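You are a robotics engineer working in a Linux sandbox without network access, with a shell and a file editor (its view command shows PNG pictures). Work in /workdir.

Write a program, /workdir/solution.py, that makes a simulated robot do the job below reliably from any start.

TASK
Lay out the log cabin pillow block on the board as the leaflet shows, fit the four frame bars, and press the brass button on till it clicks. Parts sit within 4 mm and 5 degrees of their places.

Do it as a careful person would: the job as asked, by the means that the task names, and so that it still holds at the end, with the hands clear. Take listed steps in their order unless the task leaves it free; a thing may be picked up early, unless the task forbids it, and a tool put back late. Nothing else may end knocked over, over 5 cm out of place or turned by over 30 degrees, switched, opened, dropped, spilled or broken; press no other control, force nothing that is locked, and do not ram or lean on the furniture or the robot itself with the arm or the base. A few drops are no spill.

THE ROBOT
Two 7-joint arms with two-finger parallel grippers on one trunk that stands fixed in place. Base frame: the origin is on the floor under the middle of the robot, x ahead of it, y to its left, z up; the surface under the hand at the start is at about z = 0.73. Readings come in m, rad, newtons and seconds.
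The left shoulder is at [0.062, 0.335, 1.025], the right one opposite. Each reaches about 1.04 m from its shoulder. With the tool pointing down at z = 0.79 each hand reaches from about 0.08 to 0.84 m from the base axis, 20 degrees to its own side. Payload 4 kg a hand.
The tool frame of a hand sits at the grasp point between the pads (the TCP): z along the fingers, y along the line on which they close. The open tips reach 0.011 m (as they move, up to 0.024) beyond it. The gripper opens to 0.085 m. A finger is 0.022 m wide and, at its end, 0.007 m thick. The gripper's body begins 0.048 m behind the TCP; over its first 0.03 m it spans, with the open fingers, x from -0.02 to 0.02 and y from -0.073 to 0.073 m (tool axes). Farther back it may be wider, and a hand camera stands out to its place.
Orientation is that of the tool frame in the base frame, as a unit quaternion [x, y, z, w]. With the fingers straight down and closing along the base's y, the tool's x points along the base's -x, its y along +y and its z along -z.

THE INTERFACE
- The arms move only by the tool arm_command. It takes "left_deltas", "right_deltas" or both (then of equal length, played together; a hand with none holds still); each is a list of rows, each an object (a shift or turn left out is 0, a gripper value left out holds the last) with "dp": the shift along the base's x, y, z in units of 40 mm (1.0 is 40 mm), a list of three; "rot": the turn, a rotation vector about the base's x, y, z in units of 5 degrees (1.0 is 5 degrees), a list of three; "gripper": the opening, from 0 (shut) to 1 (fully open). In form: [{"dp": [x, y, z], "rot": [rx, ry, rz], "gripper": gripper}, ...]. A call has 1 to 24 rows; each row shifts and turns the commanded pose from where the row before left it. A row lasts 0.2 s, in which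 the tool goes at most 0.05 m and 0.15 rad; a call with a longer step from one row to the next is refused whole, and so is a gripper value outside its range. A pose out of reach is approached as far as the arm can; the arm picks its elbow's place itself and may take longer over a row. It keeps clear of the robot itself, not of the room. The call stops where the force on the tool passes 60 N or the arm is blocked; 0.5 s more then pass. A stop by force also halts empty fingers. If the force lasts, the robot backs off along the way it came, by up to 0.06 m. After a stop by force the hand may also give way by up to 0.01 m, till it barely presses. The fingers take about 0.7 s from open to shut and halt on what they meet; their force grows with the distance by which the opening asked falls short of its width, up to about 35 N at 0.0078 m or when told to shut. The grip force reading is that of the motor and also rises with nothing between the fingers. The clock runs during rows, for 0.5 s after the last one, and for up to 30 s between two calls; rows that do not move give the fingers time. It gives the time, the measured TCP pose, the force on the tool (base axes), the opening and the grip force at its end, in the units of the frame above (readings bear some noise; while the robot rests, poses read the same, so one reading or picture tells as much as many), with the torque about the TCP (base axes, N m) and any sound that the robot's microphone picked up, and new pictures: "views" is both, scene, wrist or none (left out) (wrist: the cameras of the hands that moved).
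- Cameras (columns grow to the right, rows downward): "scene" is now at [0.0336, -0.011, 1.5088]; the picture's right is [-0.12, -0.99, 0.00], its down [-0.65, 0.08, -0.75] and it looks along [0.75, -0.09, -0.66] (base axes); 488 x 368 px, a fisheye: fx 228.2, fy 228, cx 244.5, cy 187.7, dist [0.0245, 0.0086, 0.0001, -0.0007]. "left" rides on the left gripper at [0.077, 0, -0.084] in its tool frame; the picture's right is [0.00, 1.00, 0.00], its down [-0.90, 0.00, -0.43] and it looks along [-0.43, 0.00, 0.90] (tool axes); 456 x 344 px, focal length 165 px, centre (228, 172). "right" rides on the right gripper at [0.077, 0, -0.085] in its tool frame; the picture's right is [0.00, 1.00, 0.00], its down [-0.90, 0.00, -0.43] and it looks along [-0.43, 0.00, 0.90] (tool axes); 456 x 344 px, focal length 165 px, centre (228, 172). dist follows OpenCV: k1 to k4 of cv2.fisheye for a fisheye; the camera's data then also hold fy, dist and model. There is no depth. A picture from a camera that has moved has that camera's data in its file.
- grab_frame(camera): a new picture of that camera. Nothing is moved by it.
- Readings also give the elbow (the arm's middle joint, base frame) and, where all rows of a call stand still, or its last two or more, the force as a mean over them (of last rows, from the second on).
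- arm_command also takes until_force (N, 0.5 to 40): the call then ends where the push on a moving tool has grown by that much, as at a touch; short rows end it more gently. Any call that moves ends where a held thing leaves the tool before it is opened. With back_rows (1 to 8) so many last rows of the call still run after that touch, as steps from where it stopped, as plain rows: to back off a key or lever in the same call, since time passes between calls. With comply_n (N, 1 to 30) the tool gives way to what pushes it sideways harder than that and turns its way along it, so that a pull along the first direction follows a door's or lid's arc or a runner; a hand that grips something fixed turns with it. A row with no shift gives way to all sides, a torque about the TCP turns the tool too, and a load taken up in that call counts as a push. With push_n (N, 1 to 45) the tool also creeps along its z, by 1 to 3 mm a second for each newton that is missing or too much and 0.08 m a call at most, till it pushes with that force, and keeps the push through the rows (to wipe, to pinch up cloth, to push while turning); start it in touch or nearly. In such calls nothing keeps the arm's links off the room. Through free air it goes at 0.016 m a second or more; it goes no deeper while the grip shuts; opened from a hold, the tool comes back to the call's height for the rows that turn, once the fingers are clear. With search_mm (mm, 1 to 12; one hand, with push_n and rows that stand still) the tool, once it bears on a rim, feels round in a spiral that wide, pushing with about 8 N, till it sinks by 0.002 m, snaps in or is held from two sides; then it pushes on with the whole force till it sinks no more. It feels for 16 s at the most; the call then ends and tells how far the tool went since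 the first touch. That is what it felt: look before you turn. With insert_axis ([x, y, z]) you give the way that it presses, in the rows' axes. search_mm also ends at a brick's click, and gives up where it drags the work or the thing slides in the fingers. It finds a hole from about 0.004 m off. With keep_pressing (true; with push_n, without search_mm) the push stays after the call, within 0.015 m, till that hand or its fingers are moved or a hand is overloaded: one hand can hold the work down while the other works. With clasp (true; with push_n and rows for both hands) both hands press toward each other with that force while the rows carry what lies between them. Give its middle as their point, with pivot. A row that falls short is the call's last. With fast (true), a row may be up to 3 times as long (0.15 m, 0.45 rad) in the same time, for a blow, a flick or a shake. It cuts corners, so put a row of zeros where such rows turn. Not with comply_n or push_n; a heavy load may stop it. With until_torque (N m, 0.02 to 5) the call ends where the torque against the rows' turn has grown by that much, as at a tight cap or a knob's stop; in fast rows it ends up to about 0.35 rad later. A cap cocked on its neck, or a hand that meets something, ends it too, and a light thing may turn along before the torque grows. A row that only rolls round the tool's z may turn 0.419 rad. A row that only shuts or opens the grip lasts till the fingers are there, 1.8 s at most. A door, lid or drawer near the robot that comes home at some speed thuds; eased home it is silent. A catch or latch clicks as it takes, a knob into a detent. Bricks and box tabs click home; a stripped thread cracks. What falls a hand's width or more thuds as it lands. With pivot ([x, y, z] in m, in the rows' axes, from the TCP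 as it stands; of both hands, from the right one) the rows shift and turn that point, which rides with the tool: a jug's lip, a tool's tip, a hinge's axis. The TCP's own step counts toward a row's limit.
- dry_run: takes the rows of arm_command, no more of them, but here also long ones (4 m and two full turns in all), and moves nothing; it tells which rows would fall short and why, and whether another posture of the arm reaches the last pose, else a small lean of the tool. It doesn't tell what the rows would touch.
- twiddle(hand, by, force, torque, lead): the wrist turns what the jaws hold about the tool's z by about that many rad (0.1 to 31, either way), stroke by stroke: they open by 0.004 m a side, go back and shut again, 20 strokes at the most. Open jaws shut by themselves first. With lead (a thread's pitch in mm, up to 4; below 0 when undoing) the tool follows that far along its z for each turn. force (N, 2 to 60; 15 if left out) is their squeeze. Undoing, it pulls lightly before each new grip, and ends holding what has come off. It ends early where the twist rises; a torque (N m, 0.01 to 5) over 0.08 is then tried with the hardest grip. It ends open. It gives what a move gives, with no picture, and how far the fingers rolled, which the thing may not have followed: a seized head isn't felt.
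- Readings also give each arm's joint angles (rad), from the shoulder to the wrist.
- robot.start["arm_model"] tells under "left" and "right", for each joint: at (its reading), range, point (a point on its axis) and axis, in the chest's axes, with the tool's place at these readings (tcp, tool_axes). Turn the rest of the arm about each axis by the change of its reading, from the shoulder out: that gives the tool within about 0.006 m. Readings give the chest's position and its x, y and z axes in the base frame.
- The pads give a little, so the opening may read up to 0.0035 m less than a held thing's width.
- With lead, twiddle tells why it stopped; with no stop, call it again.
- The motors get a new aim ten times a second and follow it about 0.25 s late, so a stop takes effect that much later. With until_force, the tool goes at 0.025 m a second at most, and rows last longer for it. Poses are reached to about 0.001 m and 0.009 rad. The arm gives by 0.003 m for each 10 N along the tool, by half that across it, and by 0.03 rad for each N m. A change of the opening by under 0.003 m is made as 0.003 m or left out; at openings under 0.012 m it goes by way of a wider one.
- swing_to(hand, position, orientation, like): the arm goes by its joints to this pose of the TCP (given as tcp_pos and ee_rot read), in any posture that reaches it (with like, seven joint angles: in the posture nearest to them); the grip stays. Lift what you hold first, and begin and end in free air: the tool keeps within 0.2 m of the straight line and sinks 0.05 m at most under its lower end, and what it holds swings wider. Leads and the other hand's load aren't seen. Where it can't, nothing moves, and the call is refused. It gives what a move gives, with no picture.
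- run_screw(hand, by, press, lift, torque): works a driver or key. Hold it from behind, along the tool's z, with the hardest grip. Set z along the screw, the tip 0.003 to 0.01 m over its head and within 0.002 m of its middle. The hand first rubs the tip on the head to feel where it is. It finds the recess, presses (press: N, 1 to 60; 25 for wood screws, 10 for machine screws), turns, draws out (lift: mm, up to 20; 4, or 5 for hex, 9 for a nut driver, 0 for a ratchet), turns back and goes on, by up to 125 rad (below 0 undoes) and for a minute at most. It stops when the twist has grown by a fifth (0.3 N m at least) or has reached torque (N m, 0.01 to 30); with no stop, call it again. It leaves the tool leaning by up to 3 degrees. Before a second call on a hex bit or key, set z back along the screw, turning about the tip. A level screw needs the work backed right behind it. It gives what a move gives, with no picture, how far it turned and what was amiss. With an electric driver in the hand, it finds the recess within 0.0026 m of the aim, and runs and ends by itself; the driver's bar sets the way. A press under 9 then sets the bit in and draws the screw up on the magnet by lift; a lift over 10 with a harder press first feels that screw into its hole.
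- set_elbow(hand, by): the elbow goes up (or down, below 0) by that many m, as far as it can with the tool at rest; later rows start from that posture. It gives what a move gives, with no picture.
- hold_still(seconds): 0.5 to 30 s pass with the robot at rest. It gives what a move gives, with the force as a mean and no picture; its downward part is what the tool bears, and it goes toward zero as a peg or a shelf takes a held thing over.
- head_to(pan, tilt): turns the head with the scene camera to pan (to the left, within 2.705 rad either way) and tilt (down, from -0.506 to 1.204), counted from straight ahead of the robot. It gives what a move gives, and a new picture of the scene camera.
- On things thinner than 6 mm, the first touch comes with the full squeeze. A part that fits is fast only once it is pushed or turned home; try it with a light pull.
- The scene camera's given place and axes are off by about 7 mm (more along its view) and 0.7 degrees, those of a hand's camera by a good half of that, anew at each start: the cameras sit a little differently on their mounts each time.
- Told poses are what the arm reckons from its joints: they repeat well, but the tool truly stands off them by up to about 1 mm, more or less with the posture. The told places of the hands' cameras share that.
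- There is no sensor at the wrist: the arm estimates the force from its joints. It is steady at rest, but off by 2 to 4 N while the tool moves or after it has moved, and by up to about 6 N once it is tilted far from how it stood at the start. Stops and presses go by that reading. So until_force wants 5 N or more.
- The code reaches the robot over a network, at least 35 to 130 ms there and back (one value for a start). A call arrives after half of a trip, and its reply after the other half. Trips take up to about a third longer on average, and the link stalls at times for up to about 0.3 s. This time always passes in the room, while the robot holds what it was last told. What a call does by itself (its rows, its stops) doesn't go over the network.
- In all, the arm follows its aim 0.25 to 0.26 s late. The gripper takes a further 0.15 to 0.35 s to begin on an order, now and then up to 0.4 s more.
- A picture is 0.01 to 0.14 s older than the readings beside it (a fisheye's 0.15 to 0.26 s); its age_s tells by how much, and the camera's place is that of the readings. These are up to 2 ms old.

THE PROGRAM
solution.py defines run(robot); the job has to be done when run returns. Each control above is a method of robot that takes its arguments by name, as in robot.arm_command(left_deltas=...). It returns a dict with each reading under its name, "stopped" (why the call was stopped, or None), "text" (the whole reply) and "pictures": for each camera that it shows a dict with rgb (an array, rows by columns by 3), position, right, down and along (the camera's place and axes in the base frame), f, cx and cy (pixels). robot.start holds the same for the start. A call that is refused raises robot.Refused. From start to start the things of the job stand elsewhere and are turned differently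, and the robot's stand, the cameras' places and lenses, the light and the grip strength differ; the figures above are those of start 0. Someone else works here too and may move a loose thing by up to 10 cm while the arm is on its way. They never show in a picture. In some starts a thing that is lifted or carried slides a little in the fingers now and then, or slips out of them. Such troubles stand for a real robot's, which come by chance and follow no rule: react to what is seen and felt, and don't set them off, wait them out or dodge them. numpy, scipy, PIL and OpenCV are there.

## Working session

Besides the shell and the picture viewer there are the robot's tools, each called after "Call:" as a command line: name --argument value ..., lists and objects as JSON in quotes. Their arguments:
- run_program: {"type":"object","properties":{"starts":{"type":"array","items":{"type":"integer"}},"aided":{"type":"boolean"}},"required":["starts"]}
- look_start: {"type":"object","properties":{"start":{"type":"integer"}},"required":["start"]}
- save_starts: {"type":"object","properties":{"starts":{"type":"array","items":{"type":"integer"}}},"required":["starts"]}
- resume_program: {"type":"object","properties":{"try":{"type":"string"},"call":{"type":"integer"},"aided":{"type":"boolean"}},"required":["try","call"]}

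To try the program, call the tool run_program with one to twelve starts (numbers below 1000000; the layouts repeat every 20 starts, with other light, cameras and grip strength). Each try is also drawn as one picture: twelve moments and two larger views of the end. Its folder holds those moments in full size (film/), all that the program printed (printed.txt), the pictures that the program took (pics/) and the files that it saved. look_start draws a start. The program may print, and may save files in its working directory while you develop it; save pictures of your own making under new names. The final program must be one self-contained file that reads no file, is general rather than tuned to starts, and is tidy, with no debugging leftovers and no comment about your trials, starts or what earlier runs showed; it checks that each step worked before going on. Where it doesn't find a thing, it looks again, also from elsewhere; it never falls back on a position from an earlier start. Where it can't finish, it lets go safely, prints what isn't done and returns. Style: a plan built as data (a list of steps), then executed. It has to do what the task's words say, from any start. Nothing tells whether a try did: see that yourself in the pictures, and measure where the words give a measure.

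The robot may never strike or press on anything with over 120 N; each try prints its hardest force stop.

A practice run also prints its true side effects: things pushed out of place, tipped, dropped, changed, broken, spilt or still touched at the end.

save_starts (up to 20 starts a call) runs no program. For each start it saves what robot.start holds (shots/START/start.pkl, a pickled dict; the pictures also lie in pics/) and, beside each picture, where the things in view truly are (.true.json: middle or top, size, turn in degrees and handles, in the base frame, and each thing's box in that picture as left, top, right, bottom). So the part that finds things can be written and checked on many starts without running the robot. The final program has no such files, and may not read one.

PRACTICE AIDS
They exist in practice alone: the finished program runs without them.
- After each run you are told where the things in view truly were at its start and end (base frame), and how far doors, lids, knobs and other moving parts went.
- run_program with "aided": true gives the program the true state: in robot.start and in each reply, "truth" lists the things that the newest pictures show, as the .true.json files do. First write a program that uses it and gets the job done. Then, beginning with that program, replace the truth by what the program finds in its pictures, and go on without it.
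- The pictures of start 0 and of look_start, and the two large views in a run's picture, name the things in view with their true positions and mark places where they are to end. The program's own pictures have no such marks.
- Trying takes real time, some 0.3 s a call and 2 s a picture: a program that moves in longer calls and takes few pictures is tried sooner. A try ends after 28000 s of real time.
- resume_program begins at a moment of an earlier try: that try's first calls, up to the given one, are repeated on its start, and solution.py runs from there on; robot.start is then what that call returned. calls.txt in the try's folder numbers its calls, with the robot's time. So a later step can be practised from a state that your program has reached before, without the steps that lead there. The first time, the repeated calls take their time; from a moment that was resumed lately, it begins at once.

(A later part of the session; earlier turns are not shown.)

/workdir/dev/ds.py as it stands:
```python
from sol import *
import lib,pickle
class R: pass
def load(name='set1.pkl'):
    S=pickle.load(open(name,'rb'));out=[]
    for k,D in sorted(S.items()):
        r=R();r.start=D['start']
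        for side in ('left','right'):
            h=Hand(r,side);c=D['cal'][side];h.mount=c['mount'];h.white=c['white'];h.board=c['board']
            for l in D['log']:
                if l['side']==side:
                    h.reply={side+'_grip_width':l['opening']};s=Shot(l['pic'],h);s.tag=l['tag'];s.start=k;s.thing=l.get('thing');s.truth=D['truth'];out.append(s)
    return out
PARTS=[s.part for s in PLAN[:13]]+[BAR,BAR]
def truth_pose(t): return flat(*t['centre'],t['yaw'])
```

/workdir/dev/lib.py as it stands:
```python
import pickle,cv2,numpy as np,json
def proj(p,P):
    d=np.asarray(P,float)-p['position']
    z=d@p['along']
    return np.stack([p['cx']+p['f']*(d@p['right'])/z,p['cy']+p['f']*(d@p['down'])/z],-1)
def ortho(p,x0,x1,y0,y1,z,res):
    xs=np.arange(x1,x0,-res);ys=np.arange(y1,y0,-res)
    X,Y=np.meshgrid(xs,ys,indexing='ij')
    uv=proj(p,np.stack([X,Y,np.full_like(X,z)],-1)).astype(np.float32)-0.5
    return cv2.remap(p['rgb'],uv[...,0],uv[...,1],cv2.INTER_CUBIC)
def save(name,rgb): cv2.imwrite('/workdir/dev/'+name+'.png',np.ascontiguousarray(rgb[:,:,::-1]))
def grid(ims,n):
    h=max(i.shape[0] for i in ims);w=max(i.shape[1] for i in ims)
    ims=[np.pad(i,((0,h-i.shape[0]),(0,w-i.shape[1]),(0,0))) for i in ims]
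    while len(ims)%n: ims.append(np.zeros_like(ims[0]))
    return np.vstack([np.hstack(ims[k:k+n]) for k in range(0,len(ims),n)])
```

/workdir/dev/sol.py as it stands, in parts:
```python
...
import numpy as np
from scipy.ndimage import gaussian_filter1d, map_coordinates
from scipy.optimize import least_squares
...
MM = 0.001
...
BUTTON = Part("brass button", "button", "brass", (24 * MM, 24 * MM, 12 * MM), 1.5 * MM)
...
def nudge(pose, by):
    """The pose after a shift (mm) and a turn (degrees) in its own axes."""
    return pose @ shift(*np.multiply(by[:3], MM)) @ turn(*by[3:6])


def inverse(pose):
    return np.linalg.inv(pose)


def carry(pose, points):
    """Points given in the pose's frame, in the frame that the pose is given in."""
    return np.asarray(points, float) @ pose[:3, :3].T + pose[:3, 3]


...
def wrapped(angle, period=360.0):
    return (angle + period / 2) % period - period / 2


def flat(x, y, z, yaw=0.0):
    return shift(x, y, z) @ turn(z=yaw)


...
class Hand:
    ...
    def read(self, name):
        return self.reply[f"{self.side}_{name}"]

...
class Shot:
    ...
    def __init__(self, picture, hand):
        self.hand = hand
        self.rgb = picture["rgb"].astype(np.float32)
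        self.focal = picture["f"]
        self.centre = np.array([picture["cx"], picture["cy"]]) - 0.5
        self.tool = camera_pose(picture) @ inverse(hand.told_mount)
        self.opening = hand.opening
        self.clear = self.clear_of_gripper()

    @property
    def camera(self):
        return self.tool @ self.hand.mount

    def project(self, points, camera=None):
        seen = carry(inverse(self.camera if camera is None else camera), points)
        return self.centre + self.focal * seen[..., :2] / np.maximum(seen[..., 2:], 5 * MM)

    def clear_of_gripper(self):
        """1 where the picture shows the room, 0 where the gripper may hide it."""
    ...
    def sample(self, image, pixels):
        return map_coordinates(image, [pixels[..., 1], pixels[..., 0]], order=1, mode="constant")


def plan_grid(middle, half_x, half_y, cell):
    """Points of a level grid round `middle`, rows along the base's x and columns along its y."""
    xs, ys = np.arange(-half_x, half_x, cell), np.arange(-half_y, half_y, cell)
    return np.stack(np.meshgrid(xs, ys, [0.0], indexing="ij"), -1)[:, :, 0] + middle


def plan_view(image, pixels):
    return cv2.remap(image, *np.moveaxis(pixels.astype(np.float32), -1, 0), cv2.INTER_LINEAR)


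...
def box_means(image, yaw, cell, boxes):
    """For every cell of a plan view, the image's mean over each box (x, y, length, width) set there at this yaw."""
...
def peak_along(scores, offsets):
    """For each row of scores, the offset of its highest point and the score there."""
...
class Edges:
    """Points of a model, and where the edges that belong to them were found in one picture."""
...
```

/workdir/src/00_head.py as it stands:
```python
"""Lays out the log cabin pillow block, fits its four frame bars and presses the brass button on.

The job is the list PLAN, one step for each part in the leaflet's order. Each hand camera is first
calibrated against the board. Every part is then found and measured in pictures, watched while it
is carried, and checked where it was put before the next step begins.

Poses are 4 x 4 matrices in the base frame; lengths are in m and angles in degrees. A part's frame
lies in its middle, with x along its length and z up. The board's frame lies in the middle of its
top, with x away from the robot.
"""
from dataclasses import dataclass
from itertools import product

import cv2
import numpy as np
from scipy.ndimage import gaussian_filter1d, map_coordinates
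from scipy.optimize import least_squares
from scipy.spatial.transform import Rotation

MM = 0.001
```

View /workdir/dev/t.png

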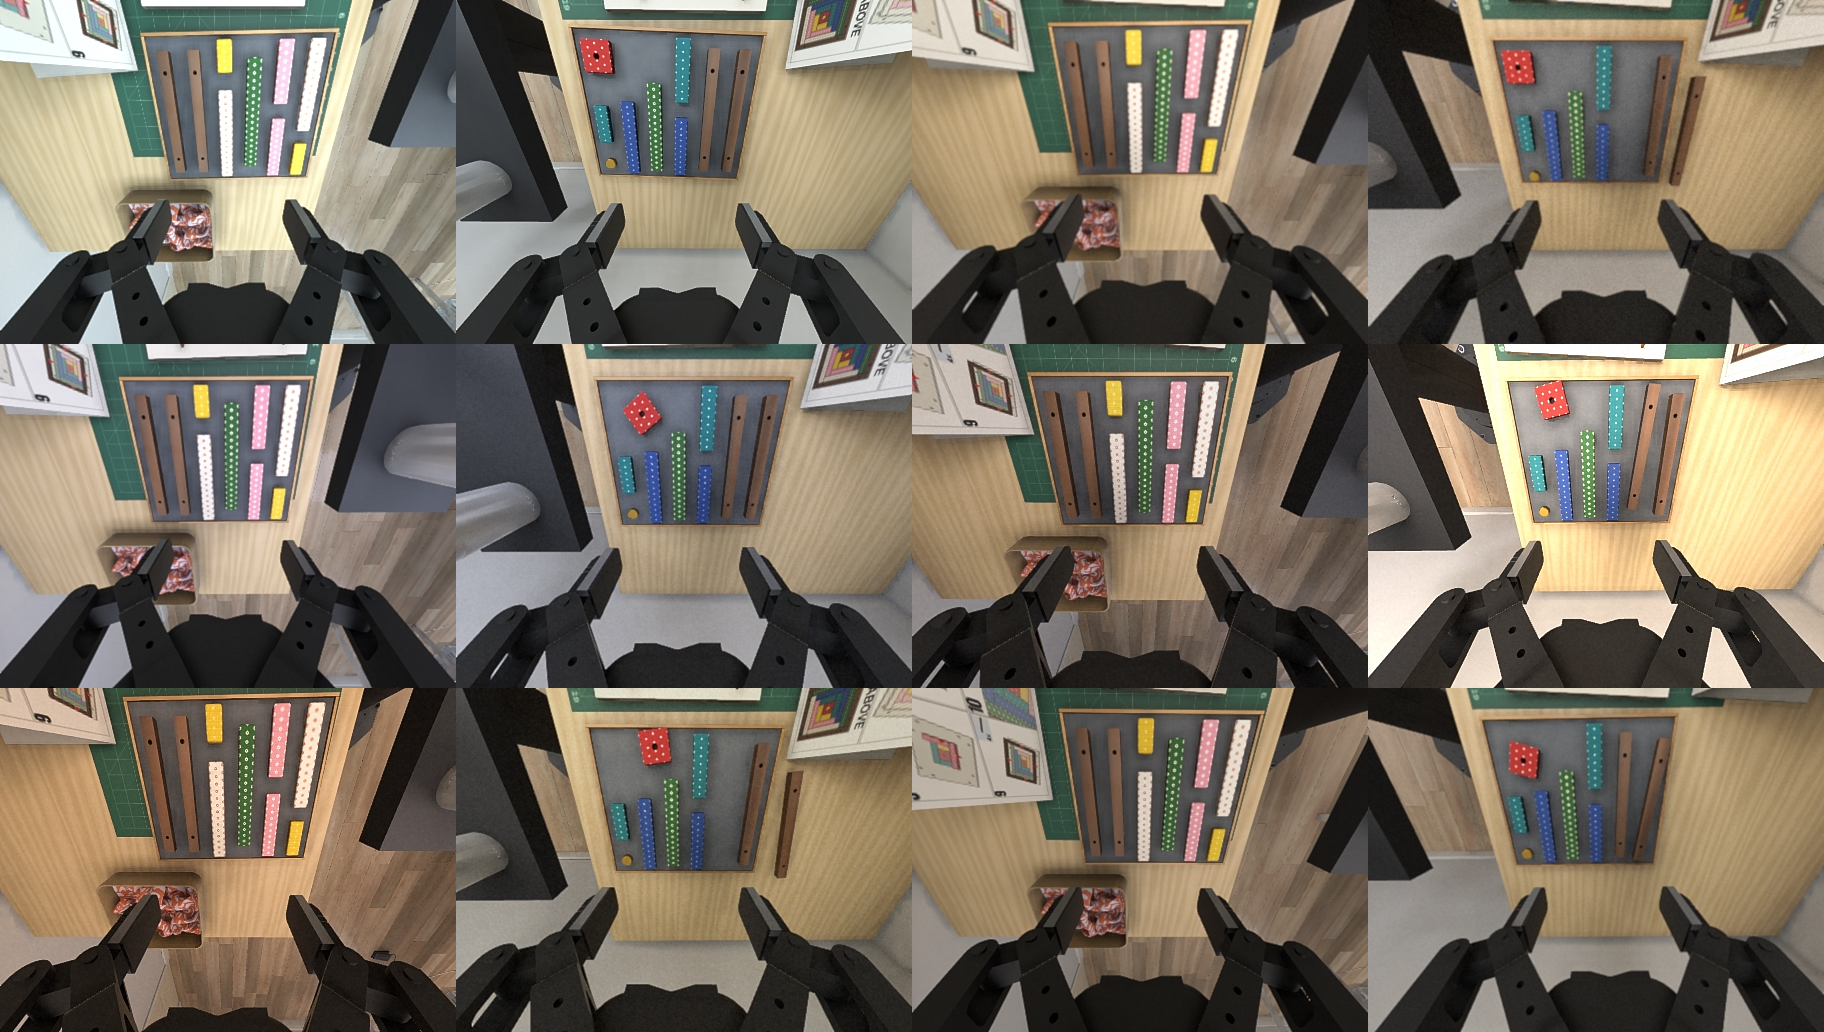

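```bash
cd /workdir/dev; cat > v2.py <<'E'
from ds import *
S=load()
from collections import defaultdict
C=defaultdict(list)
def col(s,pts):
    px=s.project(pts);ok=s.sample(s.clear,px)>0
    if ok.mean()<0.6: return None
    c=np.column_stack([s.sample(s.rgb[...,k],px[ok]) for k in range(3)])/s.hand.white
    return np.median(c,0)
for s in S:
    if s.tag not in('survey','hover'): continue
    for part,t in zip(PARTS,s.truth[1:]):
        P=truth_pose(t)
        if np.linalg.norm(P[:2,3]-s.tool[:2,3])>(0.3 if s.tag=='survey' else 0.1): continue
        g=plan_grid([0,0,part.size[2]/2],part.size[0]/2-0.004,part.size[1]/2-0.004,0.001).reshape(-1,3)
        c=col(s,carry(P,g))
        if c is not None: C[part.colour].append(c)
        if part.kind=='strip':
            g=plan_grid([0,0.024,-0.008],part.size[0]/2-0.004,0.002,0.001).reshape(-1,3)
            if s.thing is t or (s.thing and s.thing['centre']==t['centre']):
                c=col(s,carry(P,g))
                if c is not None: C['felt'].append(c)
    if s.tag=='survey':
        b=s.hand.board
        c=col(s,plan_grid([b[0,3]+0.25,b[1,3]+s.hand.outward*0.42,0.73],0.02,0.02,0.002).reshape(-1,3))
        if c is not None:C['table'].append(c)
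        c=col(s,plan_grid([b[0,3],b[1,3]+s.hand.outward*0.148,0.73],0.08,0.004,0.002).reshape(-1,3))
        if c is not None:C['mat'].append(c)
for k,v in C.items():
    v=np.array(v);hsv=cv2.cvtColor(v[None].astype(np.float32),cv2.COLOR_RGB2HSV)[0]
    h=hsv[:,0];h=wrapped(h-np.median(h))+np.median(h)
    print(f'{k:7s}',len(v),'rgb',np.median(v,0).round(2),'H',np.percentile(h,[0,10,50,90,100]).round(),'S',np.percentile(hsv[:,1],[0,10,50,90,100]).round(2),'V',np.percentile(hsv[:,2],[0,10,50,90,100]).round(2))
ims=[s.rgb.astype(np.uint8) for s in S if s.tag=='hover']
lib.save('t',lib.grid(ims[0:60:5],4))
E
python3 v2.py
```

```text
yellow  24 rgb [1.11 1.02 0.36] H [49. 49. 51. 53. 55.] S [0.56 0.63 0.69 0.73 0.75] V [0.92 0.99 1.11 1.25 1.31]
pink    43 rgb [1.09 0.79 0.92] H [320. 329. 334. 337. 337.] S [0.17 0.24 0.29 0.31 0.33] V [0.81 0.91 1.09 1.22 1.34]
white   26 rgb [1.12 1.1  1.1 ] H [110. 220. 235. 340. 401.] S [0.01 0.02 0.04 0.07 0.09] V [0.87 0.94 1.13 1.31 1.42]
green   41 rgb [0.31 0.53 0.36] H [109. 124. 130. 134. 136.] S [0.31 0.34 0.39 0.41 0.42] V [0.41 0.46 0.53 0.58 0.63]
brown   31 rgb [0.57 0.44 0.37] H [17. 19. 20. 22. 23.] S [0.29 0.3  0.34 0.4  0.46] V [0.48 0.49 0.57 0.66 0.7 ]
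table   20 rgb [0.88 0.79 0.66] H [23. 36. 37. 38. 45.] S [0.24 0.24 0.26 0.28 0.43] V [0.48 0.85 0.88 0.98 1.  ]
mat     20 rgb [0.82 0.74 0.61] H [ -7.  32.  36. 166. 170.] S [0.1  0.21 0.25 0.31 0.31] V [0.38 0.42 0.82 0.98 1.06]
felt    48 rgb [0.26 0.27 0.31] H [214. 218. 220. 227. 381.] S [0.06 0.14 0.16 0.18 0.2 ] V [0.21 0.24 0.31 0.36 0.39]
red     13 rgb [0.95 0.32 0.33] H [358. 359. 360. 360. 363.] S [0.65 0.66 0.67 0.69 0.7 ] V [0.62 0.72 0.95 1.02 1.06]
teal    41 rgb [0.25 0.61 0.69] H [180. 181. 191. 192. 192.] S [0.52 0.53 0.63 0.65 0.66] V [0.48 0.53 0.69 0.76 0.8 ]
blue    31 rgb [0.26 0.38 0.72] H [224. 224. 225. 225. 226.] S [0.53 0.62 0.64 0.65 0.66] V [0.55 0.65 0.72 0.8  0.86]
```

View /workdir/dev/t.png

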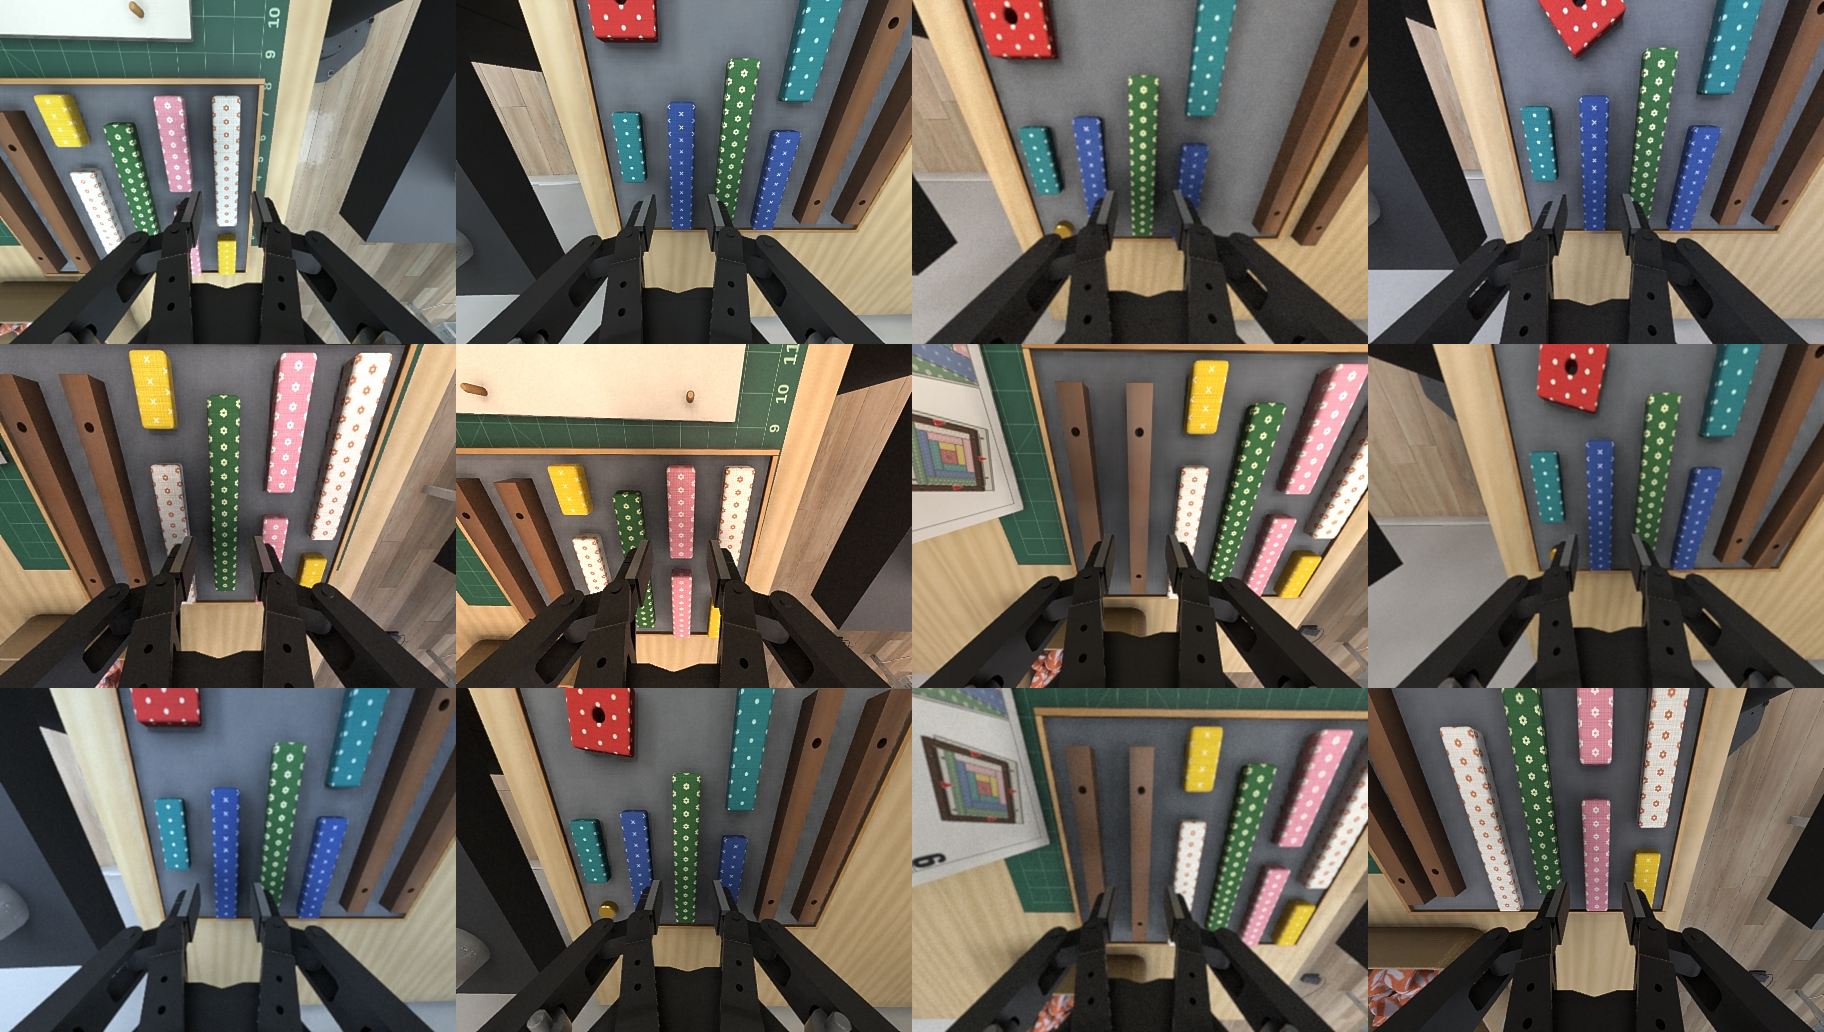

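```bash
cd /workdir; cat > src/60_parts.py <<'E'

# ---------------------------------------------------------------------------- finding the parts

# With the board taken as white: hue and how far it may stray, range of saturation, range of brightness.
COLOURS = {
    "red": (0, 14, (0.42, 2), (0.2, 3)),
    "yellow": (51, 10, (0.47, 2), (0.45, 3)),
    "teal": (188, 15, (0.36, 2), (0.18, 3)),
    "pink": (335, 22, (0.11, 0.5), (0.45, 3)),
    "blue": (226, 14, (0.38, 2), (0.18, 3)),
    "white": (0, 360, (-1, 0.15), (0.68, 3)),
    "green": (122, 28, (0.17, 2), (0.15, 0.95)),
    "brown": (18, 12, (0.17, 0.75), (0.1, 0.85)),
    "brass": (44, 13, (0.47, 2), (0.15, 3)),
}


def likeness(shot, colour):
    """How well each pixel fits this colour, from 0 to 1."""
    def within(values, low, high, softness):
        return np.clip(0.5 + np.minimum(values - low, high - values) / softness, 0, 1)

    if colour not in shot.likenesses:
        balanced = cv2.GaussianBlur(shot.rgb, (0, 0), 0.7) / shot.hand.white
        hue, saturation, brightness = cv2.split(cv2.cvtColor(balanced, cv2.COLOR_RGB2HSV))
        middle, stray, saturations, brightnesses = COLOURS[colour]
        shot.likenesses[colour] = within(wrapped(hue - middle), -stray, stray, 6) \
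            * within(saturation, *saturations, 0.08) * within(brightness, *brightnesses, 0.1)
    return shot.likenesses[colour]


def rim_of(part):
    """Points round the part and its holes, seen from above: (points, outward directions, group numbers)."""
    half = np.array(part.size[:2]) / 2 - part.rounding
    angles = np.radians(np.arange(0, 360, 15))
    circle = np.column_stack([np.cos(angles), np.sin(angles), 0 * angles])
    rims = []
    if part.kind == "button":
        rims += [(arc * half[0], arc) for arc in np.split(np.roll(circle, 3, axis=0), 4)]
    else:
        for axis, sign in ((0, 1), (1, 1), (0, -1), (1, -1)):
            span = half[1 - axis] - 1.5 * MM
            points = np.zeros((max(9, int(span / (1.25 * MM))), 3))
            points[:, axis], points[:, 1 - axis] = sign * half[axis], np.linspace(-span, span, len(points))
            rims.append((points, np.tile(sign * np.eye(3)[axis], (len(points), 1))))
    rims += [(circle * radius + [x, 0, 0], -circle) for x, radius in part.holes]
    groups = np.repeat(range(len(rims)), [len(points) for points, _ in rims])
    return np.vstack([points for points, _ in rims]), np.vstack([out for _, out in rims]), groups


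def part_edges(shot, part, pose, reach):
    """Looks for the part's outline and holes, up to `reach` pixels from where this pose puts them."""
    points, outward, group = rim_of(part)
    in_hole, height = group >= 4, part.size[2] / 2 - part.rounding
    eye = carry(inverse(pose), shot.camera[:3, 3])
    along = np.cross([0, 0, 1], outward)
    side_in_view = ((eye - points) * outward).sum(1) > part.rounding
    points = points + [0, 0, 1] * np.where(in_hole, part.size[2] / 2, np.where(side_in_view, -height, height))[:, None]
    grazing = np.cross(along, eye - points)
    points += np.where(in_hole, 0, part.rounding)[:, None] * grazing / np.linalg.norm(grazing, axis=1)[:, None]

    pixels = shot.project(carry(pose, points))
    tangents = shot.project(carry(pose, points + MM * along)) - pixels
    normals = tangents[:, ::-1] * [-1, 1] / np.maximum(np.linalg.norm(tangents, axis=1), 1e-9)[:, None]
    offsets = np.arange(-reach - 3, reach + 3.1, 0.25)
    lines = pixels[:, None] + offsets[:, None] * normals[:, None]
    layers = [shot.rgb[..., k] for k in range(3)] + [likeness(shot, part.colour)]
    profiles = np.stack([shot.sample(layer, lines) for layer in layers], -1)
    for side in np.unique(group):       # takes out the cloth's dots
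        profiles[group == side] = median_filter(profiles[group == side], (5, 1, 1), mode="mirror")
    slope = 4 * np.linalg.norm(gaussian_filter1d(profiles[..., :3], 2.5, axis=1, order=1), axis=-1)
    like = gaussian_filter1d(profiles[..., 3], 3, axis=1)
    scores = np.sqrt(slope[:, 12:-12]) * like[:, 2:-22] * (1 - 0.7 * like[:, 22:-2])
    offset, strength = peak_along(scores, offsets[12:-12])
    seen = shot.sample(shot.clear.astype(np.float32), lines[:, 8:-8]).min(1) > 0.9
    pixels = pixels + offset[:, None] * normals
    return Edges(shot, points[seen], pixels[seen], normals[seen], strength[seen] > 0.5, group[seen])


LYING = (30, 30, 0.05, 0.02, 0.02, 30)      # how far a fit may stray from its start, in the part's axes: mm, degrees
LOOSE = (30, 30, 20, 5, 10, 30)


def fit_part(shots, part, pose, spread=LYING, reaches=(7, 4, 2, 1.5)):
    """Refines the part's pose in these pictures. Returns it, and for each side the share of points that agree."""
    values = np.zeros(7)
    for reach in reaches:
        edges = [part_edges(shot, part, nudge(pose, values), reach) for shot in shots]
        weights = [np.sqrt(8 / np.bincount(e.group)[e.group[e.found]]) for e in edges]

        def misses(values):
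            moved = nudge(pose, values)
            return np.concatenate([(e.misses(moved) + values[6] * (e.group < 4))[e.found] for e in edges]
                                  + [0.5 * values / (*spread, 0.3)])

        def loss(squares):
            weight = np.concatenate(weights) ** 2
            out = np.vstack([squares, np.ones_like(squares), np.zeros_like(squares)])
            z = squares[:-7]
            out[:, :-7] = weight * np.vstack([np.log1p(z), 1 / (1 + z), 0 * z])
            return out

        values = least_squares(misses, values, loss=loss, f_scale=reach / 3, x_scale=np.minimum((*spread, 0.3), 1),
                               max_nfev=12).x
    pose = nudge(pose, values)
    seen = sum(np.bincount(e.group, minlength=6) for e in edges)
    agreed = sum(np.bincount(e.group[e.found & (np.abs(e.misses(pose)) < 1.2)], minlength=6) for e in edges)
    return pose, np.where(seen >= 4, agreed / np.maximum(seen, 1), np.nan), values[6]


def filling(shots, part, pose):
    """The share of the part's top that shows the part's colour; 0 where it is mostly out of sight."""
    top = plan_grid([0, 0, part.size[2] / 2], *(0.8 * np.array(part.size[:2]) / 2), 2 * MM).reshape(-1, 3)
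    like = seen = 0
    for shot in shots:
        pixels = shot.project(carry(pose, top))
        clear = shot.sample(shot.clear, pixels)
        like, seen = like + (shot.sample(likeness(shot, part.colour), pixels) * clear).sum(), seen + clear.sum()
    return like / seen if seen > 0.3 * len(top) else 0.0


def sightings(shot, part, middle, half, count=4):
    """The likeliest places of the part, lying flat with its middle at the height of `middle`, best first."""
    cell = 2 * MM
    grid = plan_grid(middle, half, half, cell)
    pixels = shot.project(grid)
    clear = plan_view(shot.clear.astype(np.float32), pixels)
    like = plan_view(likeness(shot, part.colour), pixels) * clear + 0.35 * (1 - clear)
    length, width = part.size[:2]
    margin = 9 * MM
    boxes = [(x * length / 3, 0, length / 3 - 2 * MM, 0.7 * width) for x in (-1, 0, 1)] \
        + [(x * (length / 2 + margin), 0, 6 * MM, width) for x in (-1, 1)] \
        + [(0, y * (width / 2 + margin), length, 6 * MM) for y in (-1, 1)]
    period = {"button": 1, "patch": 90}.get(part.kind, 180)
    yaws = np.arange(0, period, max(3, int(0.4 / length)))
    scores = []
    for yaw in yaws:
        means = box_means(like, yaw, cell, boxes)
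        scores.append((means[:3].mean(0) + means[:3].min(0)) / 2 - 0.5 * means[3:5].max(0) - 0.5 * means[5:].mean(0))
    best, yaw = np.max(scores, 0), yaws[np.argmax(scores, 0)]
    found = []
    while len(found) < count and best.max() > 0.3:
        at = np.unravel_index(best.argmax(), best.shape)
        found.append((float(best[at]), flat(*grid[at], yaw[at])))
        best[(np.abs(carry(inverse(found[-1][1]), grid))[..., :2] < [0.6 * length, 0.9 * width]).all(-1)] = 0
    return found
E
sed -i 's/from scipy.ndimage import gaussian_filter1d, map_coordinates/from scipy.ndimage import gaussian_filter1d, map_coordinates, median_filter/' src/00_head.py
sed -i 's/        self.clear = self.clear_of_gripper()\n\n    @property/X/' src/40_shot.py
python3 - <<'E'
p='/workdir/src/40_shot.py';s=open(p).read()
s=s.replace("        self.clear = self.clear_of_gripper()\n","        self.clear = self.clear_of_gripper()\n        self.likenesses = {}\n")
open(p,'w').write(s)
E
cat src/[0-6]*.py > dev/sol.py; cd dev; cat > v3.py <<'E'
from ds import *
import time
S=load()
t0=time.time();n=0
for s in S:
    if s.tag!='survey': continue
    b=s.hand.board;out=[]
    for part,t in zip(PARTS+[BUTTON],s.truth[1:]+[None]):
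        mine=t is not None and (t['centre'][1]-b[1,3])*s.hand.outward>0
        F=sightings(s,part,[*s.tool[:2,3],0.745],0.3);n+=1
        txt=[]
        for sc,P in F:
            P2,sup,bias=fit_part([s],part,P,reaches=(4,2,1.5))
            fl=filling([s],part,P2)
            e=np.linalg.norm(P2[:2,3]-t['centre'][:2])*1000 if t else 999
            if e<10 and sc>0.55 and np.nanmin(sup[:4])>0.5 and e<3: txt.append('ok');continue
            txt.append(f"{'*' if e<10 else ''}{sc:.2f}/{fl:.2f}/{np.nanmean(sup[:4]):.2f}/{np.nanmin(sup[:4]):.2f}"+(f" e{e:.1f}" if e<10 else ''))
        if txt!=(['ok'] if mine else []): out.append(f"{part.name}{'!' if mine else ''}: {' '.join(txt)}")
    print(s.start,s.hand.side,' | '.join(out))
print((time.time()-t0)/n)
E
python3 v3.py
```

```text
1 left middle patch: 0.32/0.28/0.41/0.31 | short yellow strip!: ok 0.62/0.83/0.49/0.22 | long yellow strip!: *0.97/0.82/0.56/0.12 e5.3 0.57/0.78/0.34/0.00 | short pink strip!: *0.81/0.81/0.75/0.00 e2.6 0.52/0.79/0.83/0.56 0.39/0.51/0.61/0.36 0.33/0.49/0.15/0.00 | long pink strip!: *0.84/0.80/0.89/0.56 e4.2 0.62/0.69/0.58/0.00 0.39/0.56/0.58/0.50 0.35/0.52/0.65/0.49 | short white strip!: *0.99/0.96/0.68/0.35 e4.7 0.71/0.99/0.66/0.22 0.64/1.00/0.45/0.11 0.61/1.00/0.83/0.33 | long white strip!: ok 0.85/0.95/0.25/0.00 0.57/0.99/0.35/0.00 0.56/0.98/0.45/0.00 | short green strip: 0.54/0.89/0.78/0.56 | long green strip!: *0.91/0.89/0.84/0.47 e3.3 | frame bar!: 1.00/0.98/0.92/0.68 ok 0.36/0.47/0.37/0.00 | frame bar: 1.00/0.98/0.92/0.68 1.00/0.97/0.97/0.86 0.36/0.47/0.37/0.00 | brass button: 0.69/0.78/1.00/1.00 0.68/0.88/0.67/0.50 0.66/0.70/0.88/0.50 0.61/0.83/0.67/0.00
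1 right short teal strip!: *1.00/1.00/0.88/0.50 e2.2 0.61/0.99/0.75/0.00 0.31/0.78/0.56/0.00 | long teal strip!: ok 0.71/0.83/0.51/0.00 | short blue strip!: *1.00/1.00/0.75/0.00 e1.7 0.59/0.99/0.75/0.22 | long blue strip!: ok 0.81/0.90/0.68/0.00 | short white strip: 0.66/1.00/0.35/0.00 0.50/0.91/0.50/0.00 0.43/0.83/0.50/0.00 0.37/0.94/0.59/0.15 | long white strip: 0.52/0.95/0.31/0.00 0.48/0.86/0.34/0.11 0.37/0.91/0.22/0.00 0.37/0.88/0.33/0.00 | long green strip: 0.81/0.90/0.68/0.00 | frame bar: 1.00/1.00/1.00/1.00 0.98/0.98/0.94/0.76 | frame bar!: 1.00/1.00/1.00/1.00 ok | brass button: 0.72/0.57/1.00/1.00 0.45/0.38/0.58/0.00
2 left short yellow strip!: ok 0.63/0.93/0.77/0.56 0.56/0.90/0.81/0.56 | long yellow strip!: *1.00/0.92/0.89/0.58 e3.7 0.54/0.77/0.36/0.00 | short pink strip!: ok 0.59/0.98/1.00/1.00 0.46/0.68/0.75/0.50 0.45/0.66/0.67/0.28 | long pink strip!: ok 0.66/0.72/0.65/0.00 0.39/0.65/0.56/0.50 0.35/0.62/0.73/0.38 | short white strip!: *1.00/1.00/0.75/0.00 e1.9 0.59/1.00/0.94/0.78 0.50/0.93/0.48/0.22 0.40/0.72/0.65/0.57 | long white strip!: ok 0.86/0.98/0.25/0.00 0.40/0.86/0.27/0.00 0.40/0.82/0.77/0.43 | short green strip: 0.56/0.93/0.94/0.78 | frame bar!: 1.00/0.99/0.92/0.67 *1.00/0.99/0.77/0.07 e0.1 0.48/0.55/0.30/0.00 | frame bar: 1.00/0.99/0.92/0.67 1.00/0.99/0.77/0.07 0.48/0.55/0.30/0.00 | brass button: 0.75/0.94/0.96/0.83 0.75/0.94/0.92/0.67 0.72/0.95/0.50/0.00 0.62/0.94/0.58/0.33
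2 right middle patch!: *0.95/0.96/0.77/0.06 e1.7 | short teal strip!: ok 0.62/1.00/0.78/0.11 | long teal strip!: ok 0.70/0.78/0.48/0.00 | short blue strip!: ok 0.59/0.99/0.88/0.67 | long blue strip!: *1.00/0.99/0.78/0.22 e1.3 0.80/0.88/0.68/0.00 | short white strip: 0.70/1.00/0.43/0.00 0.50/0.97/0.39/0.00 0.47/0.98/0.46/0.22 0.38/0.92/0.60/0.52 | long white strip: 0.56/1.00/0.47/0.00 0.48/0.98/0.51/0.33 0.40/1.00/0.48/0.00 0.39/0.38/0.53/0.00 | short green strip!: *0.95/0.95/0.78/0.44 e0.9 | long green strip: 0.83/0.92/0.69/0.00 | frame bar: 1.00/1.00/1.00/1.00 0.98/0.93/0.97/0.89 0.40/0.53/0.41/0.00 | frame bar!: 1.00/1.00/1.00/1.00 *0.98/0.93/0.97/0.89 e3.0 0.40/0.53/0.41/0.00 | brass button: 0.62/0.65/0.83/0.33 0.36/0.42/0.78/0.33
3 left short yellow strip!: ok 0.64/0.90/0.94/0.78 0.53/0.90/0.89/0.56 | long yellow strip!: ok 0.58/0.79/0.34/0.00 | short pink strip!: ok 0.62/0.98/0.94/0.78 0.41/0.64/0.82/0.64 | long pink strip!: ok 0.75/0.83/0.68/0.00 0.32/0.62/0.72/0.56 | short white strip!: *0.99/0.99/0.75/0.00 e0.9 0.60/0.99/0.86/0.44 0.59/0.97/0.71/0.33 0.47/0.99/1.00/1.00 | long white strip!: ok 0.84/0.95/0.52/0.00 0.53/0.90/0.85/0.44 0.44/0.99/1.00/1.00 | short green strip: 0.57/0.95/0.89/0.56 | frame bar!: ok 1.00/0.98/1.00/1.00 | frame bar: 1.00/0.99/0.88/0.51 1.00/0.98/1.00/1.00 | brass button: 0.76/1.00/0.83/0.67 0.75/0.90/1.00/1.00 0.74/0.92/0.83/0.33 0.74/0.99/0.75/0.33
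3 right short teal strip!: ok 0.61/0.99/0.75/0.00 | long teal strip!: ok 0.71/0.84/0.54/0.00 | short blue strip!: *1.00/1.00/0.72/0.00 e1.1 0.60/1.00/0.89/0.56 | long blue strip!: ok 0.81/0.96/0.67/0.00 | short white strip: 0.50/0.86/0.56/0.00 0.41/0.93/0.19/0.00 0.35/0.75/0.34/0.00 | long white strip: 0.39/0.85/0.41/0.00 0.39/0.75/0.37/0.22 0.31/0.50/0.76/0.38 | short green strip!: *0.94/0.94/0.80/0.40 e1.0 | long green strip: 0.82/0.91/0.56/0.00 | frame bar: 1.00/0.99/0.99/0.94 1.00/0.99/1.00/1.00 0.32/0.41/0.22/0.00 | frame bar!: ok 1.00/0.99/1.00/1.00 0.32/0.41/0.22/0.00 | brass button: 0.64/0.58/1.00/1.00 0.43/0.42/0.62/0.00
5 left middle patch: 0.32/0.33/0.41/0.38 | short yellow strip!: ok 0.63/0.94/0.89/0.75 0.50/0.94/0.90/0.78 | long yellow strip!: ok 0.57/0.77/0.34/0.00 | short pink strip!: ok 0.64/0.99/0.97/0.89 0.30/0.48/0.82/0.61 | long pink strip!: ok 0.70/0.77/0.66/0.00 | short white strip!: *0.99/0.99/0.75/0.00 e0.9 0.60/0.99/0.97/0.89 0.49/0.90/0.34/0.00 0.48/0.92/0.36/0.00 | long white strip!: ok 0.84/0.96/0.26/0.00 0.40/0.86/0.30/0.00 0.37/0.81/0.33/0.00 | short green strip: 0.56/0.93/0.93/0.78 | frame bar!: ok 1.00/0.99/1.00/1.00 0.42/0.76/0.61/0.00 | frame bar: 1.00/0.99/0.91/0.64 1.00/0.99/1.00/1.00 0.42/0.76/0.61/0.00 | brass button: 0.75/0.96/0.83/0.33 0.75/0.96/0.96/0.83 0.74/0.96/0.83/0.67 0.73/0.97/0.92/0.67
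5 right short teal strip!: *0.93/0.89/0.78/0.27 e2.7 0.57/0.92/0.80/0.67 | long teal strip!: ok 0.62/0.70/0.44/0.00 | short blue strip!: *0.98/0.96/0.71/0.00 e0.6 0.58/0.92/0.92/0.78 | long blue strip!: ok 0.78/0.86/0.68/0.00 | short white strip: 0.50/0.97/0.51/0.22 0.48/0.66/0.47/0.38 0.47/0.86/0.51/0.00 0.46/0.98/1.00/1.00 | long white strip: 0.50/0.93/0.73/0.55 0.45/0.87/0.55/0.44 0.44/0.61/0.36/0.11 0.43/0.00/1.00/1.00 | short green strip!: *0.90/0.86/0.85/0.39 e0.1 0.36/0.54/0.78/0.55 | long green strip: 0.78/0.84/0.55/0.00 0.34/0.58/0.24/0.00 | frame bar: 0.95/1.00/1.00/1.00 0.85/0.98/0.96/0.85 0.44/0.33/0.41/0.01 0.37/0.55/0.49/0.33 | frame bar!: 0.95/1.00/1.00/1.00 ok 0.44/0.33/0.41/0.01 0.37/0.55/0.49/0.33 | brass button: 0.86/0.73/0.96/0.83
7 left middle patch: 0.31/0.40/0.38/0.19 | short yellow strip!: ok 0.63/0.97/0.75/0.00 0.36/0.87/0.76/0.50 | long yellow strip!: *0.99/0.90/0.56/0.08 e3.5 0.44/0.81/0.37/0.00 | short pink strip!: *0.88/0.86/0.75/0.00 e1.5 0.53/0.84/0.92/0.67 | long pink strip!: ok 0.53/0.77/0.79/0.68 | short white strip!: *0.96/0.96/0.78/0.12 e1.5 0.61/1.00/0.61/0.00 0.59/0.98/0.94/0.78 0.41/0.52/0.58/0.39 | long white strip!: ok 0.75/0.88/0.19/0.00 0.48/0.96/0.36/0.00 0.35/0.49/0.64/0.44 | short green strip: 0.56/0.95/0.91/0.67 | frame bar!: *0.99/0.99/0.78/0.10 e1.1 0.99/0.99/1.00/1.00 0.36/0.70/0.38/0.22 0.31/0.70/0.63/0.51 | frame bar: 0.99/0.99/0.78/0.10 0.99/0.99/1.00/1.00 0.36/0.70/0.38/0.22 0.31/0.70/0.63/0.51 | brass button: 0.73/0.98/0.71/0.50 0.73/0.91/1.00/1.00 0.72/0.99/0.75/0.67 0.71/0.91/1.00/1.00
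7 right short teal strip!: *1.00/1.00/0.78/0.35 e2.3 0.61/1.00/0.97/0.89 | long teal strip!: ok 0.71/0.81/0.52/0.00 | short blue strip!: *1.00/1.00/0.80/0.22 e4.2 0.60/1.00/0.92/0.67 | long blue strip!: *1.00/1.00/0.83/0.56 e3.5 0.81/0.90/0.69/0.00 | short white strip: 0.64/0.97/0.50/0.00 0.39/0.00/1.00/1.00 0.36/0.74/0.57/0.40 0.36/0.61/0.60/0.39 | long white strip: 0.50/0.93/0.37/0.00 0.50/0.74/0.61/0.31 0.40/0.00/1.00/1.00 0.38/0.84/0.61/0.16 | long green strip: 0.85/0.92/0.68/0.00 | frame bar: 1.00/1.00/1.00/1.00 0.98/0.95/1.00/1.00 0.46/0.60/0.52/0.00 | frame bar!: 1.00/1.00/1.00/1.00 *0.98/0.95/1.00/1.00 e4.2 0.46/0.60/0.52/0.00 | brass button: 0.69/0.57/1.00/1.00 0.46/0.37/0.62/0.00
10 left middle patch: 0.36/0.31/0.41/0.06 0.34/0.39/0.12/0.00 | short yellow strip!: ok 0.63/0.97/0.75/0.00 0.46/0.88/0.72/0.44 | long yellow strip!: *1.00/0.93/0.63/0.00 e3.7 0.59/0.81/0.34/0.00 | short pink strip!: *0.99/0.97/0.76/0.47 e2.6 0.62/0.99/0.89/0.56 0.34/0.43/0.59/0.50 0.32/0.46/0.81/0.50 | long pink strip!: ok 0.77/0.86/0.44/0.00 | short white strip!: *0.98/0.94/0.74/0.18 e3.3 0.63/0.97/0.54/0.44 0.61/1.00/0.92/0.67 0.59/1.00/0.62/0.33 | long white strip!: ok 0.83/0.92/0.00/0.00 0.60/0.99/0.69/0.15 0.55/0.98/0.59/0.32 | short green strip: 0.56/0.94/0.71/0.11 | frame bar!: 1.00/0.99/0.95/0.80 ok 0.39/0.78/0.30/0.00 0.33/0.47/0.40/0.00 | frame bar: 1.00/0.99/0.95/0.80 1.00/0.99/0.98/0.92 0.39/0.78/0.30/0.00 0.33/0.47/0.40/0.00 | brass button: 0.77/1.00/0.71/0.50 0.75/1.00/0.71/0.17 0.75/0.94/0.79/0.67 0.75/0.92/0.83/0.33
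10 right middle patch!: *0.94/0.95/0.75/0.00 e1.6 | short teal strip!: *1.00/0.97/0.82/0.62 e3.1 0.62/1.00/0.78/0.11 | long teal strip!: ok 0.71/0.82/0.36/0.00 | short blue strip!: ok 0.59/0.99/0.76/0.11 | long blue strip!: *1.00/0.99/0.72/0.22 e2.5 0.81/0.96/0.68/0.00 | short white strip: 0.46/1.00/0.50/0.00 0.45/0.97/0.20/0.00 0.40/1.00/0.13/0.00 0.30/1.00/0.56/0.00 | long white strip: 0.57/0.99/0.42/0.09 0.49/0.96/0.69/0.07 | short green strip!: *0.94/0.95/0.80/0.44 e1.5 | long green strip: 0.83/0.91/0.70/0.00 | frame bar: 1.00/0.96/1.00/1.00 0.77/0.98/0.92/0.83 0.52/0.82/0.45/0.00 0.31/0.37/0.17/0.00 | frame bar!: ok 0.77/0.98/0.92/0.83 0.52/0.82/0.45/0.00 0.31/0.37/0.17/0.00 | brass button: 0.67/0.59/1.00/1.00
12 left short yellow strip!: ok 0.64/0.85/0.58/0.25 | long yellow strip!: *0.99/0.86/0.61/0.19 e4.1 0.58/0.79/0.35/0.00 | short pink strip!: *0.98/0.98/0.75/0.00 e1.2 0.61/0.98/0.88/0.75 0.48/0.66/0.72/0.42 0.34/0.72/0.58/0.50 | long pink strip!: ok 0.75/0.94/0.32/0.00 0.45/0.64/0.73/0.56 0.36/0.68/0.33/0.00 | short white strip!: *0.96/0.97/0.75/0.02 e1.4 0.60/0.99/1.00/1.00 0.48/0.85/0.38/0.22 0.46/0.59/0.50/0.12 | long white strip!: ok 0.82/0.91/0.11/0.00 0.47/0.78/0.56/0.25 0.43/0.60/0.31/0.00 | short green strip: 0.55/0.91/0.94/0.78 | frame bar!: 1.00/0.98/0.98/0.91 ok | frame bar: 1.00/0.98/0.98/0.91 1.00/0.98/0.95/0.80 | brass button: 0.76/0.99/0.71/0.67 0.76/0.89/0.88/0.50 0.75/0.91/0.75/0.00 0.73/0.96/0.58/0.17
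12 right middle patch!: *0.97/0.97/0.75/0.00 e2.0 | short teal strip!: *1.00/0.98/0.90/0.77 e3.1 0.60/0.99/0.81/0.22 0.36/0.78/0.62/0.00 | long teal strip!: ok 0.73/0.84/0.48/0.00 | short blue strip!: ok 0.59/0.99/0.84/0.56 | long blue strip!: *1.00/0.99/0.98/0.91 e3.5 0.81/0.96/0.68/0.00 | short white strip: 0.77/1.00/0.59/0.00 0.73/0.94/0.40/0.30 0.68/0.99/0.57/0.22 0.66/0.94/0.81/0.63 | long white strip: 0.62/1.00/0.41/0.00 0.59/0.99/0.76/0.39 0.58/0.92/0.26/0.00 0.58/0.94/0.81/0.62 | short green strip!: *0.94/0.94/0.75/0.44 e0.9 | long green strip: 0.82/0.90/0.71/0.00 | frame bar: 1.00/0.99/0.87/0.47 0.99/0.98/0.95/0.82 | frame bar!: 1.00/0.99/0.87/0.47 ok | brass button: 0.61/0.56/1.00/1.00 0.40/0.25/0.50/0.00
14 left short yellow strip!: ok 0.63/0.92/0.80/0.56 0.58/0.92/0.64/0.00 | long yellow strip!: *1.00/0.92/0.94/0.85 e4.1 0.59/0.80/0.35/0.00 | short pink strip!: ok 0.58/0.91/0.94/0.78 0.37/0.54/0.81/0.56 | long pink strip!: ok 0.71/0.78/0.66/0.00 | short white strip!: *0.98/0.99/0.75/0.00 e2.4 0.59/1.00/0.78/0.44 0.53/0.74/0.70/0.00 0.47/0.91/0.75/0.33 | long white strip!: ok 0.84/0.97/0.00/0.00 0.47/0.84/0.85/0.44 0.40/0.70/0.33/0.00 | short green strip: 0.55/0.91/0.86/0.67 | frame bar!: *1.00/0.99/0.79/0.15 e0.3 1.00/0.99/1.00/1.00 | frame bar: 1.00/0.99/0.79/0.15 1.00/0.99/1.00/1.00 | brass button: 0.74/0.98/0.71/0.50 0.74/0.93/0.75/0.00 0.74/0.89/1.00/1.00 0.73/0.98/0.83/0.67
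14 right short teal strip!: ok 0.62/1.00/0.78/0.11 0.31/0.82/0.54/0.00 | long teal strip!: ok 0.71/0.80/0.58/0.00 | short blue strip!: ok 0.60/1.00/0.75/0.00 | long blue strip!: *1.00/1.00/0.74/0.00 e1.4 0.81/0.89/0.69/0.00 | short white strip: 0.56/0.89/0.59/0.00 0.52/0.89/1.00/1.00 0.44/0.98/1.00/1.00 0.31/0.83/0.44/0.00 | long white strip: 0.45/0.98/1.00/1.00 0.44/0.88/0.43/0.00 0.43/0.82/0.81/0.44 | long green strip: 0.82/0.90/0.55/0.00 | frame bar: 1.00/0.99/0.83/0.33 0.99/1.00/1.00/1.00 | frame bar!: *1.00/0.99/0.83/0.33 e1.8 0.99/1.00/1.00/1.00 | brass button: 0.66/0.57/1.00/1.00
16 left short yellow strip!: ok 0.63/0.93/0.89/0.56 0.60/0.94/0.80/0.33 | long yellow strip!: ok 0.59/0.80/0.34/0.00 | short pink strip!: ok 0.60/1.00/0.83/0.33 0.45/0.66/0.82/0.50 0.39/0.47/0.72/0.53 | long pink strip!: ok 0.77/0.88/0.68/0.00 0.35/0.43/0.64/0.43 0.31/0.63/0.24/0.00 | short white strip!: *1.00/0.96/0.75/0.44 e3.6 0.59/1.00/0.94/0.78 0.56/0.95/0.73/0.42 0.55/0.89/0.27/0.00 | long white strip!: ok 0.85/0.95/0.34/0.00 0.50/0.90/0.75/0.44 0.47/1.00/0.66/0.45 | short green strip: 0.58/0.95/0.92/0.67 | frame bar!: *1.00/0.99/0.77/0.09 e2.0 1.00/0.98/0.98/0.92 0.36/0.58/0.30/0.00 | frame bar: 1.00/0.99/0.77/0.09 1.00/0.98/0.98/0.92 0.36/0.58/0.30/0.00 | brass button: 0.76/1.00/0.67/0.67 0.75/0.95/0.79/0.50 0.75/0.94/0.83/0.33 0.75/0.99/0.62/0.17
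16 right short teal strip!: *1.00/0.97/0.72/0.50 e2.2 0.62/0.99/0.75/0.00 | long teal strip!: ok 0.71/0.82/0.50/0.00 | short blue strip!: ok 0.60/1.00/0.78/0.11 | long blue strip!: *1.00/0.99/0.72/0.00 e2.4 0.82/0.91/0.69/0.00 | short white strip: 0.60/1.00/0.62/0.25 0.52/1.00/0.39/0.00 0.49/1.00/0.40/0.11 0.41/0.99/0.32/0.00 | long white strip: 0.62/1.00/0.45/0.20 0.57/1.00/0.25/0.19 0.49/1.00/0.41/0.22 0.31/0.00/1.00/1.00 | long green strip: 0.83/0.91/0.69/0.00 | frame bar: 0.99/1.00/0.86/0.44 0.99/1.00/1.00/1.00 | frame bar!: *0.99/1.00/0.86/0.44 e1.1 0.99/1.00/1.00/1.00 | brass button: 0.70/0.62/1.00/1.00
18 left middle patch: 0.32/0.44/0.48/0.19 0.30/0.35/0.52/0.31 | short yellow strip!: ok 0.64/0.90/0.28/0.00 0.59/0.97/0.72/0.00 | long yellow strip!: *1.00/0.90/0.50/0.00 e4.8 0.58/0.80/0.31/0.00 | short pink strip!: *0.98/0.98/0.75/0.00 e2.1 0.60/0.98/1.00/1.00 0.41/0.47/0.46/0.00 | long pink strip!: ok 0.77/0.87/0.57/0.00 | short white strip!: *0.95/0.97/0.82/0.28 e2.4 0.62/0.94/0.28/0.00 0.60/1.00/1.00/1.00 0.58/0.99/0.57/0.39 | long white strip!: ok 0.82/0.91/0.06/0.00 0.60/1.00/0.57/0.21 0.51/0.98/0.55/0.42 | short green strip: 0.55/0.90/0.90/0.67 | frame bar!: 1.00/0.98/0.87/0.49 *0.96/0.99/0.80/0.22 e0.8 0.43/0.63/0.33/0.00 | frame bar: 1.00/0.98/0.87/0.49 0.96/0.99/0.80/0.22 0.43/0.63/0.33/0.00 | brass button: 0.75/0.95/0.88/0.50 0.75/0.96/0.88/0.50 0.61/0.99/0.92/0.67 0.51/0.91/0.83/0.67
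18 right short teal strip!: ok 0.62/1.00/0.78/0.44 | long teal strip!: ok 0.69/0.79/0.55/0.00 | short blue strip!: ok 0.60/1.00/0.68/0.00 | long blue strip!: ok 0.81/0.89/0.68/0.00 | short white strip: 0.54/1.00/0.53/0.05 0.49/1.00/0.27/0.11 0.47/1.00/0.23/0.05 0.32/1.00/0.37/0.00 | long white strip: 0.50/1.00/0.47/0.27 0.47/1.00/0.20/0.00 0.34/1.00/0.35/0.00 | long green strip: 0.85/0.91/0.70/0.00 | frame bar: 0.89/0.94/0.75/0.00 0.86/1.00/0.74/0.00 0.40/0.63/0.28/0.00 0.33/0.02/0.31/0.00 | frame bar!: *0.89/0.94/0.75/0.00 e3.9 0.86/1.00/0.74/0.00 0.40/0.63/0.28/0.00 0.33/0.02/0.31/0.00 | brass button: 0.65/0.61/1.00/1.00
0.3458501294255257
```

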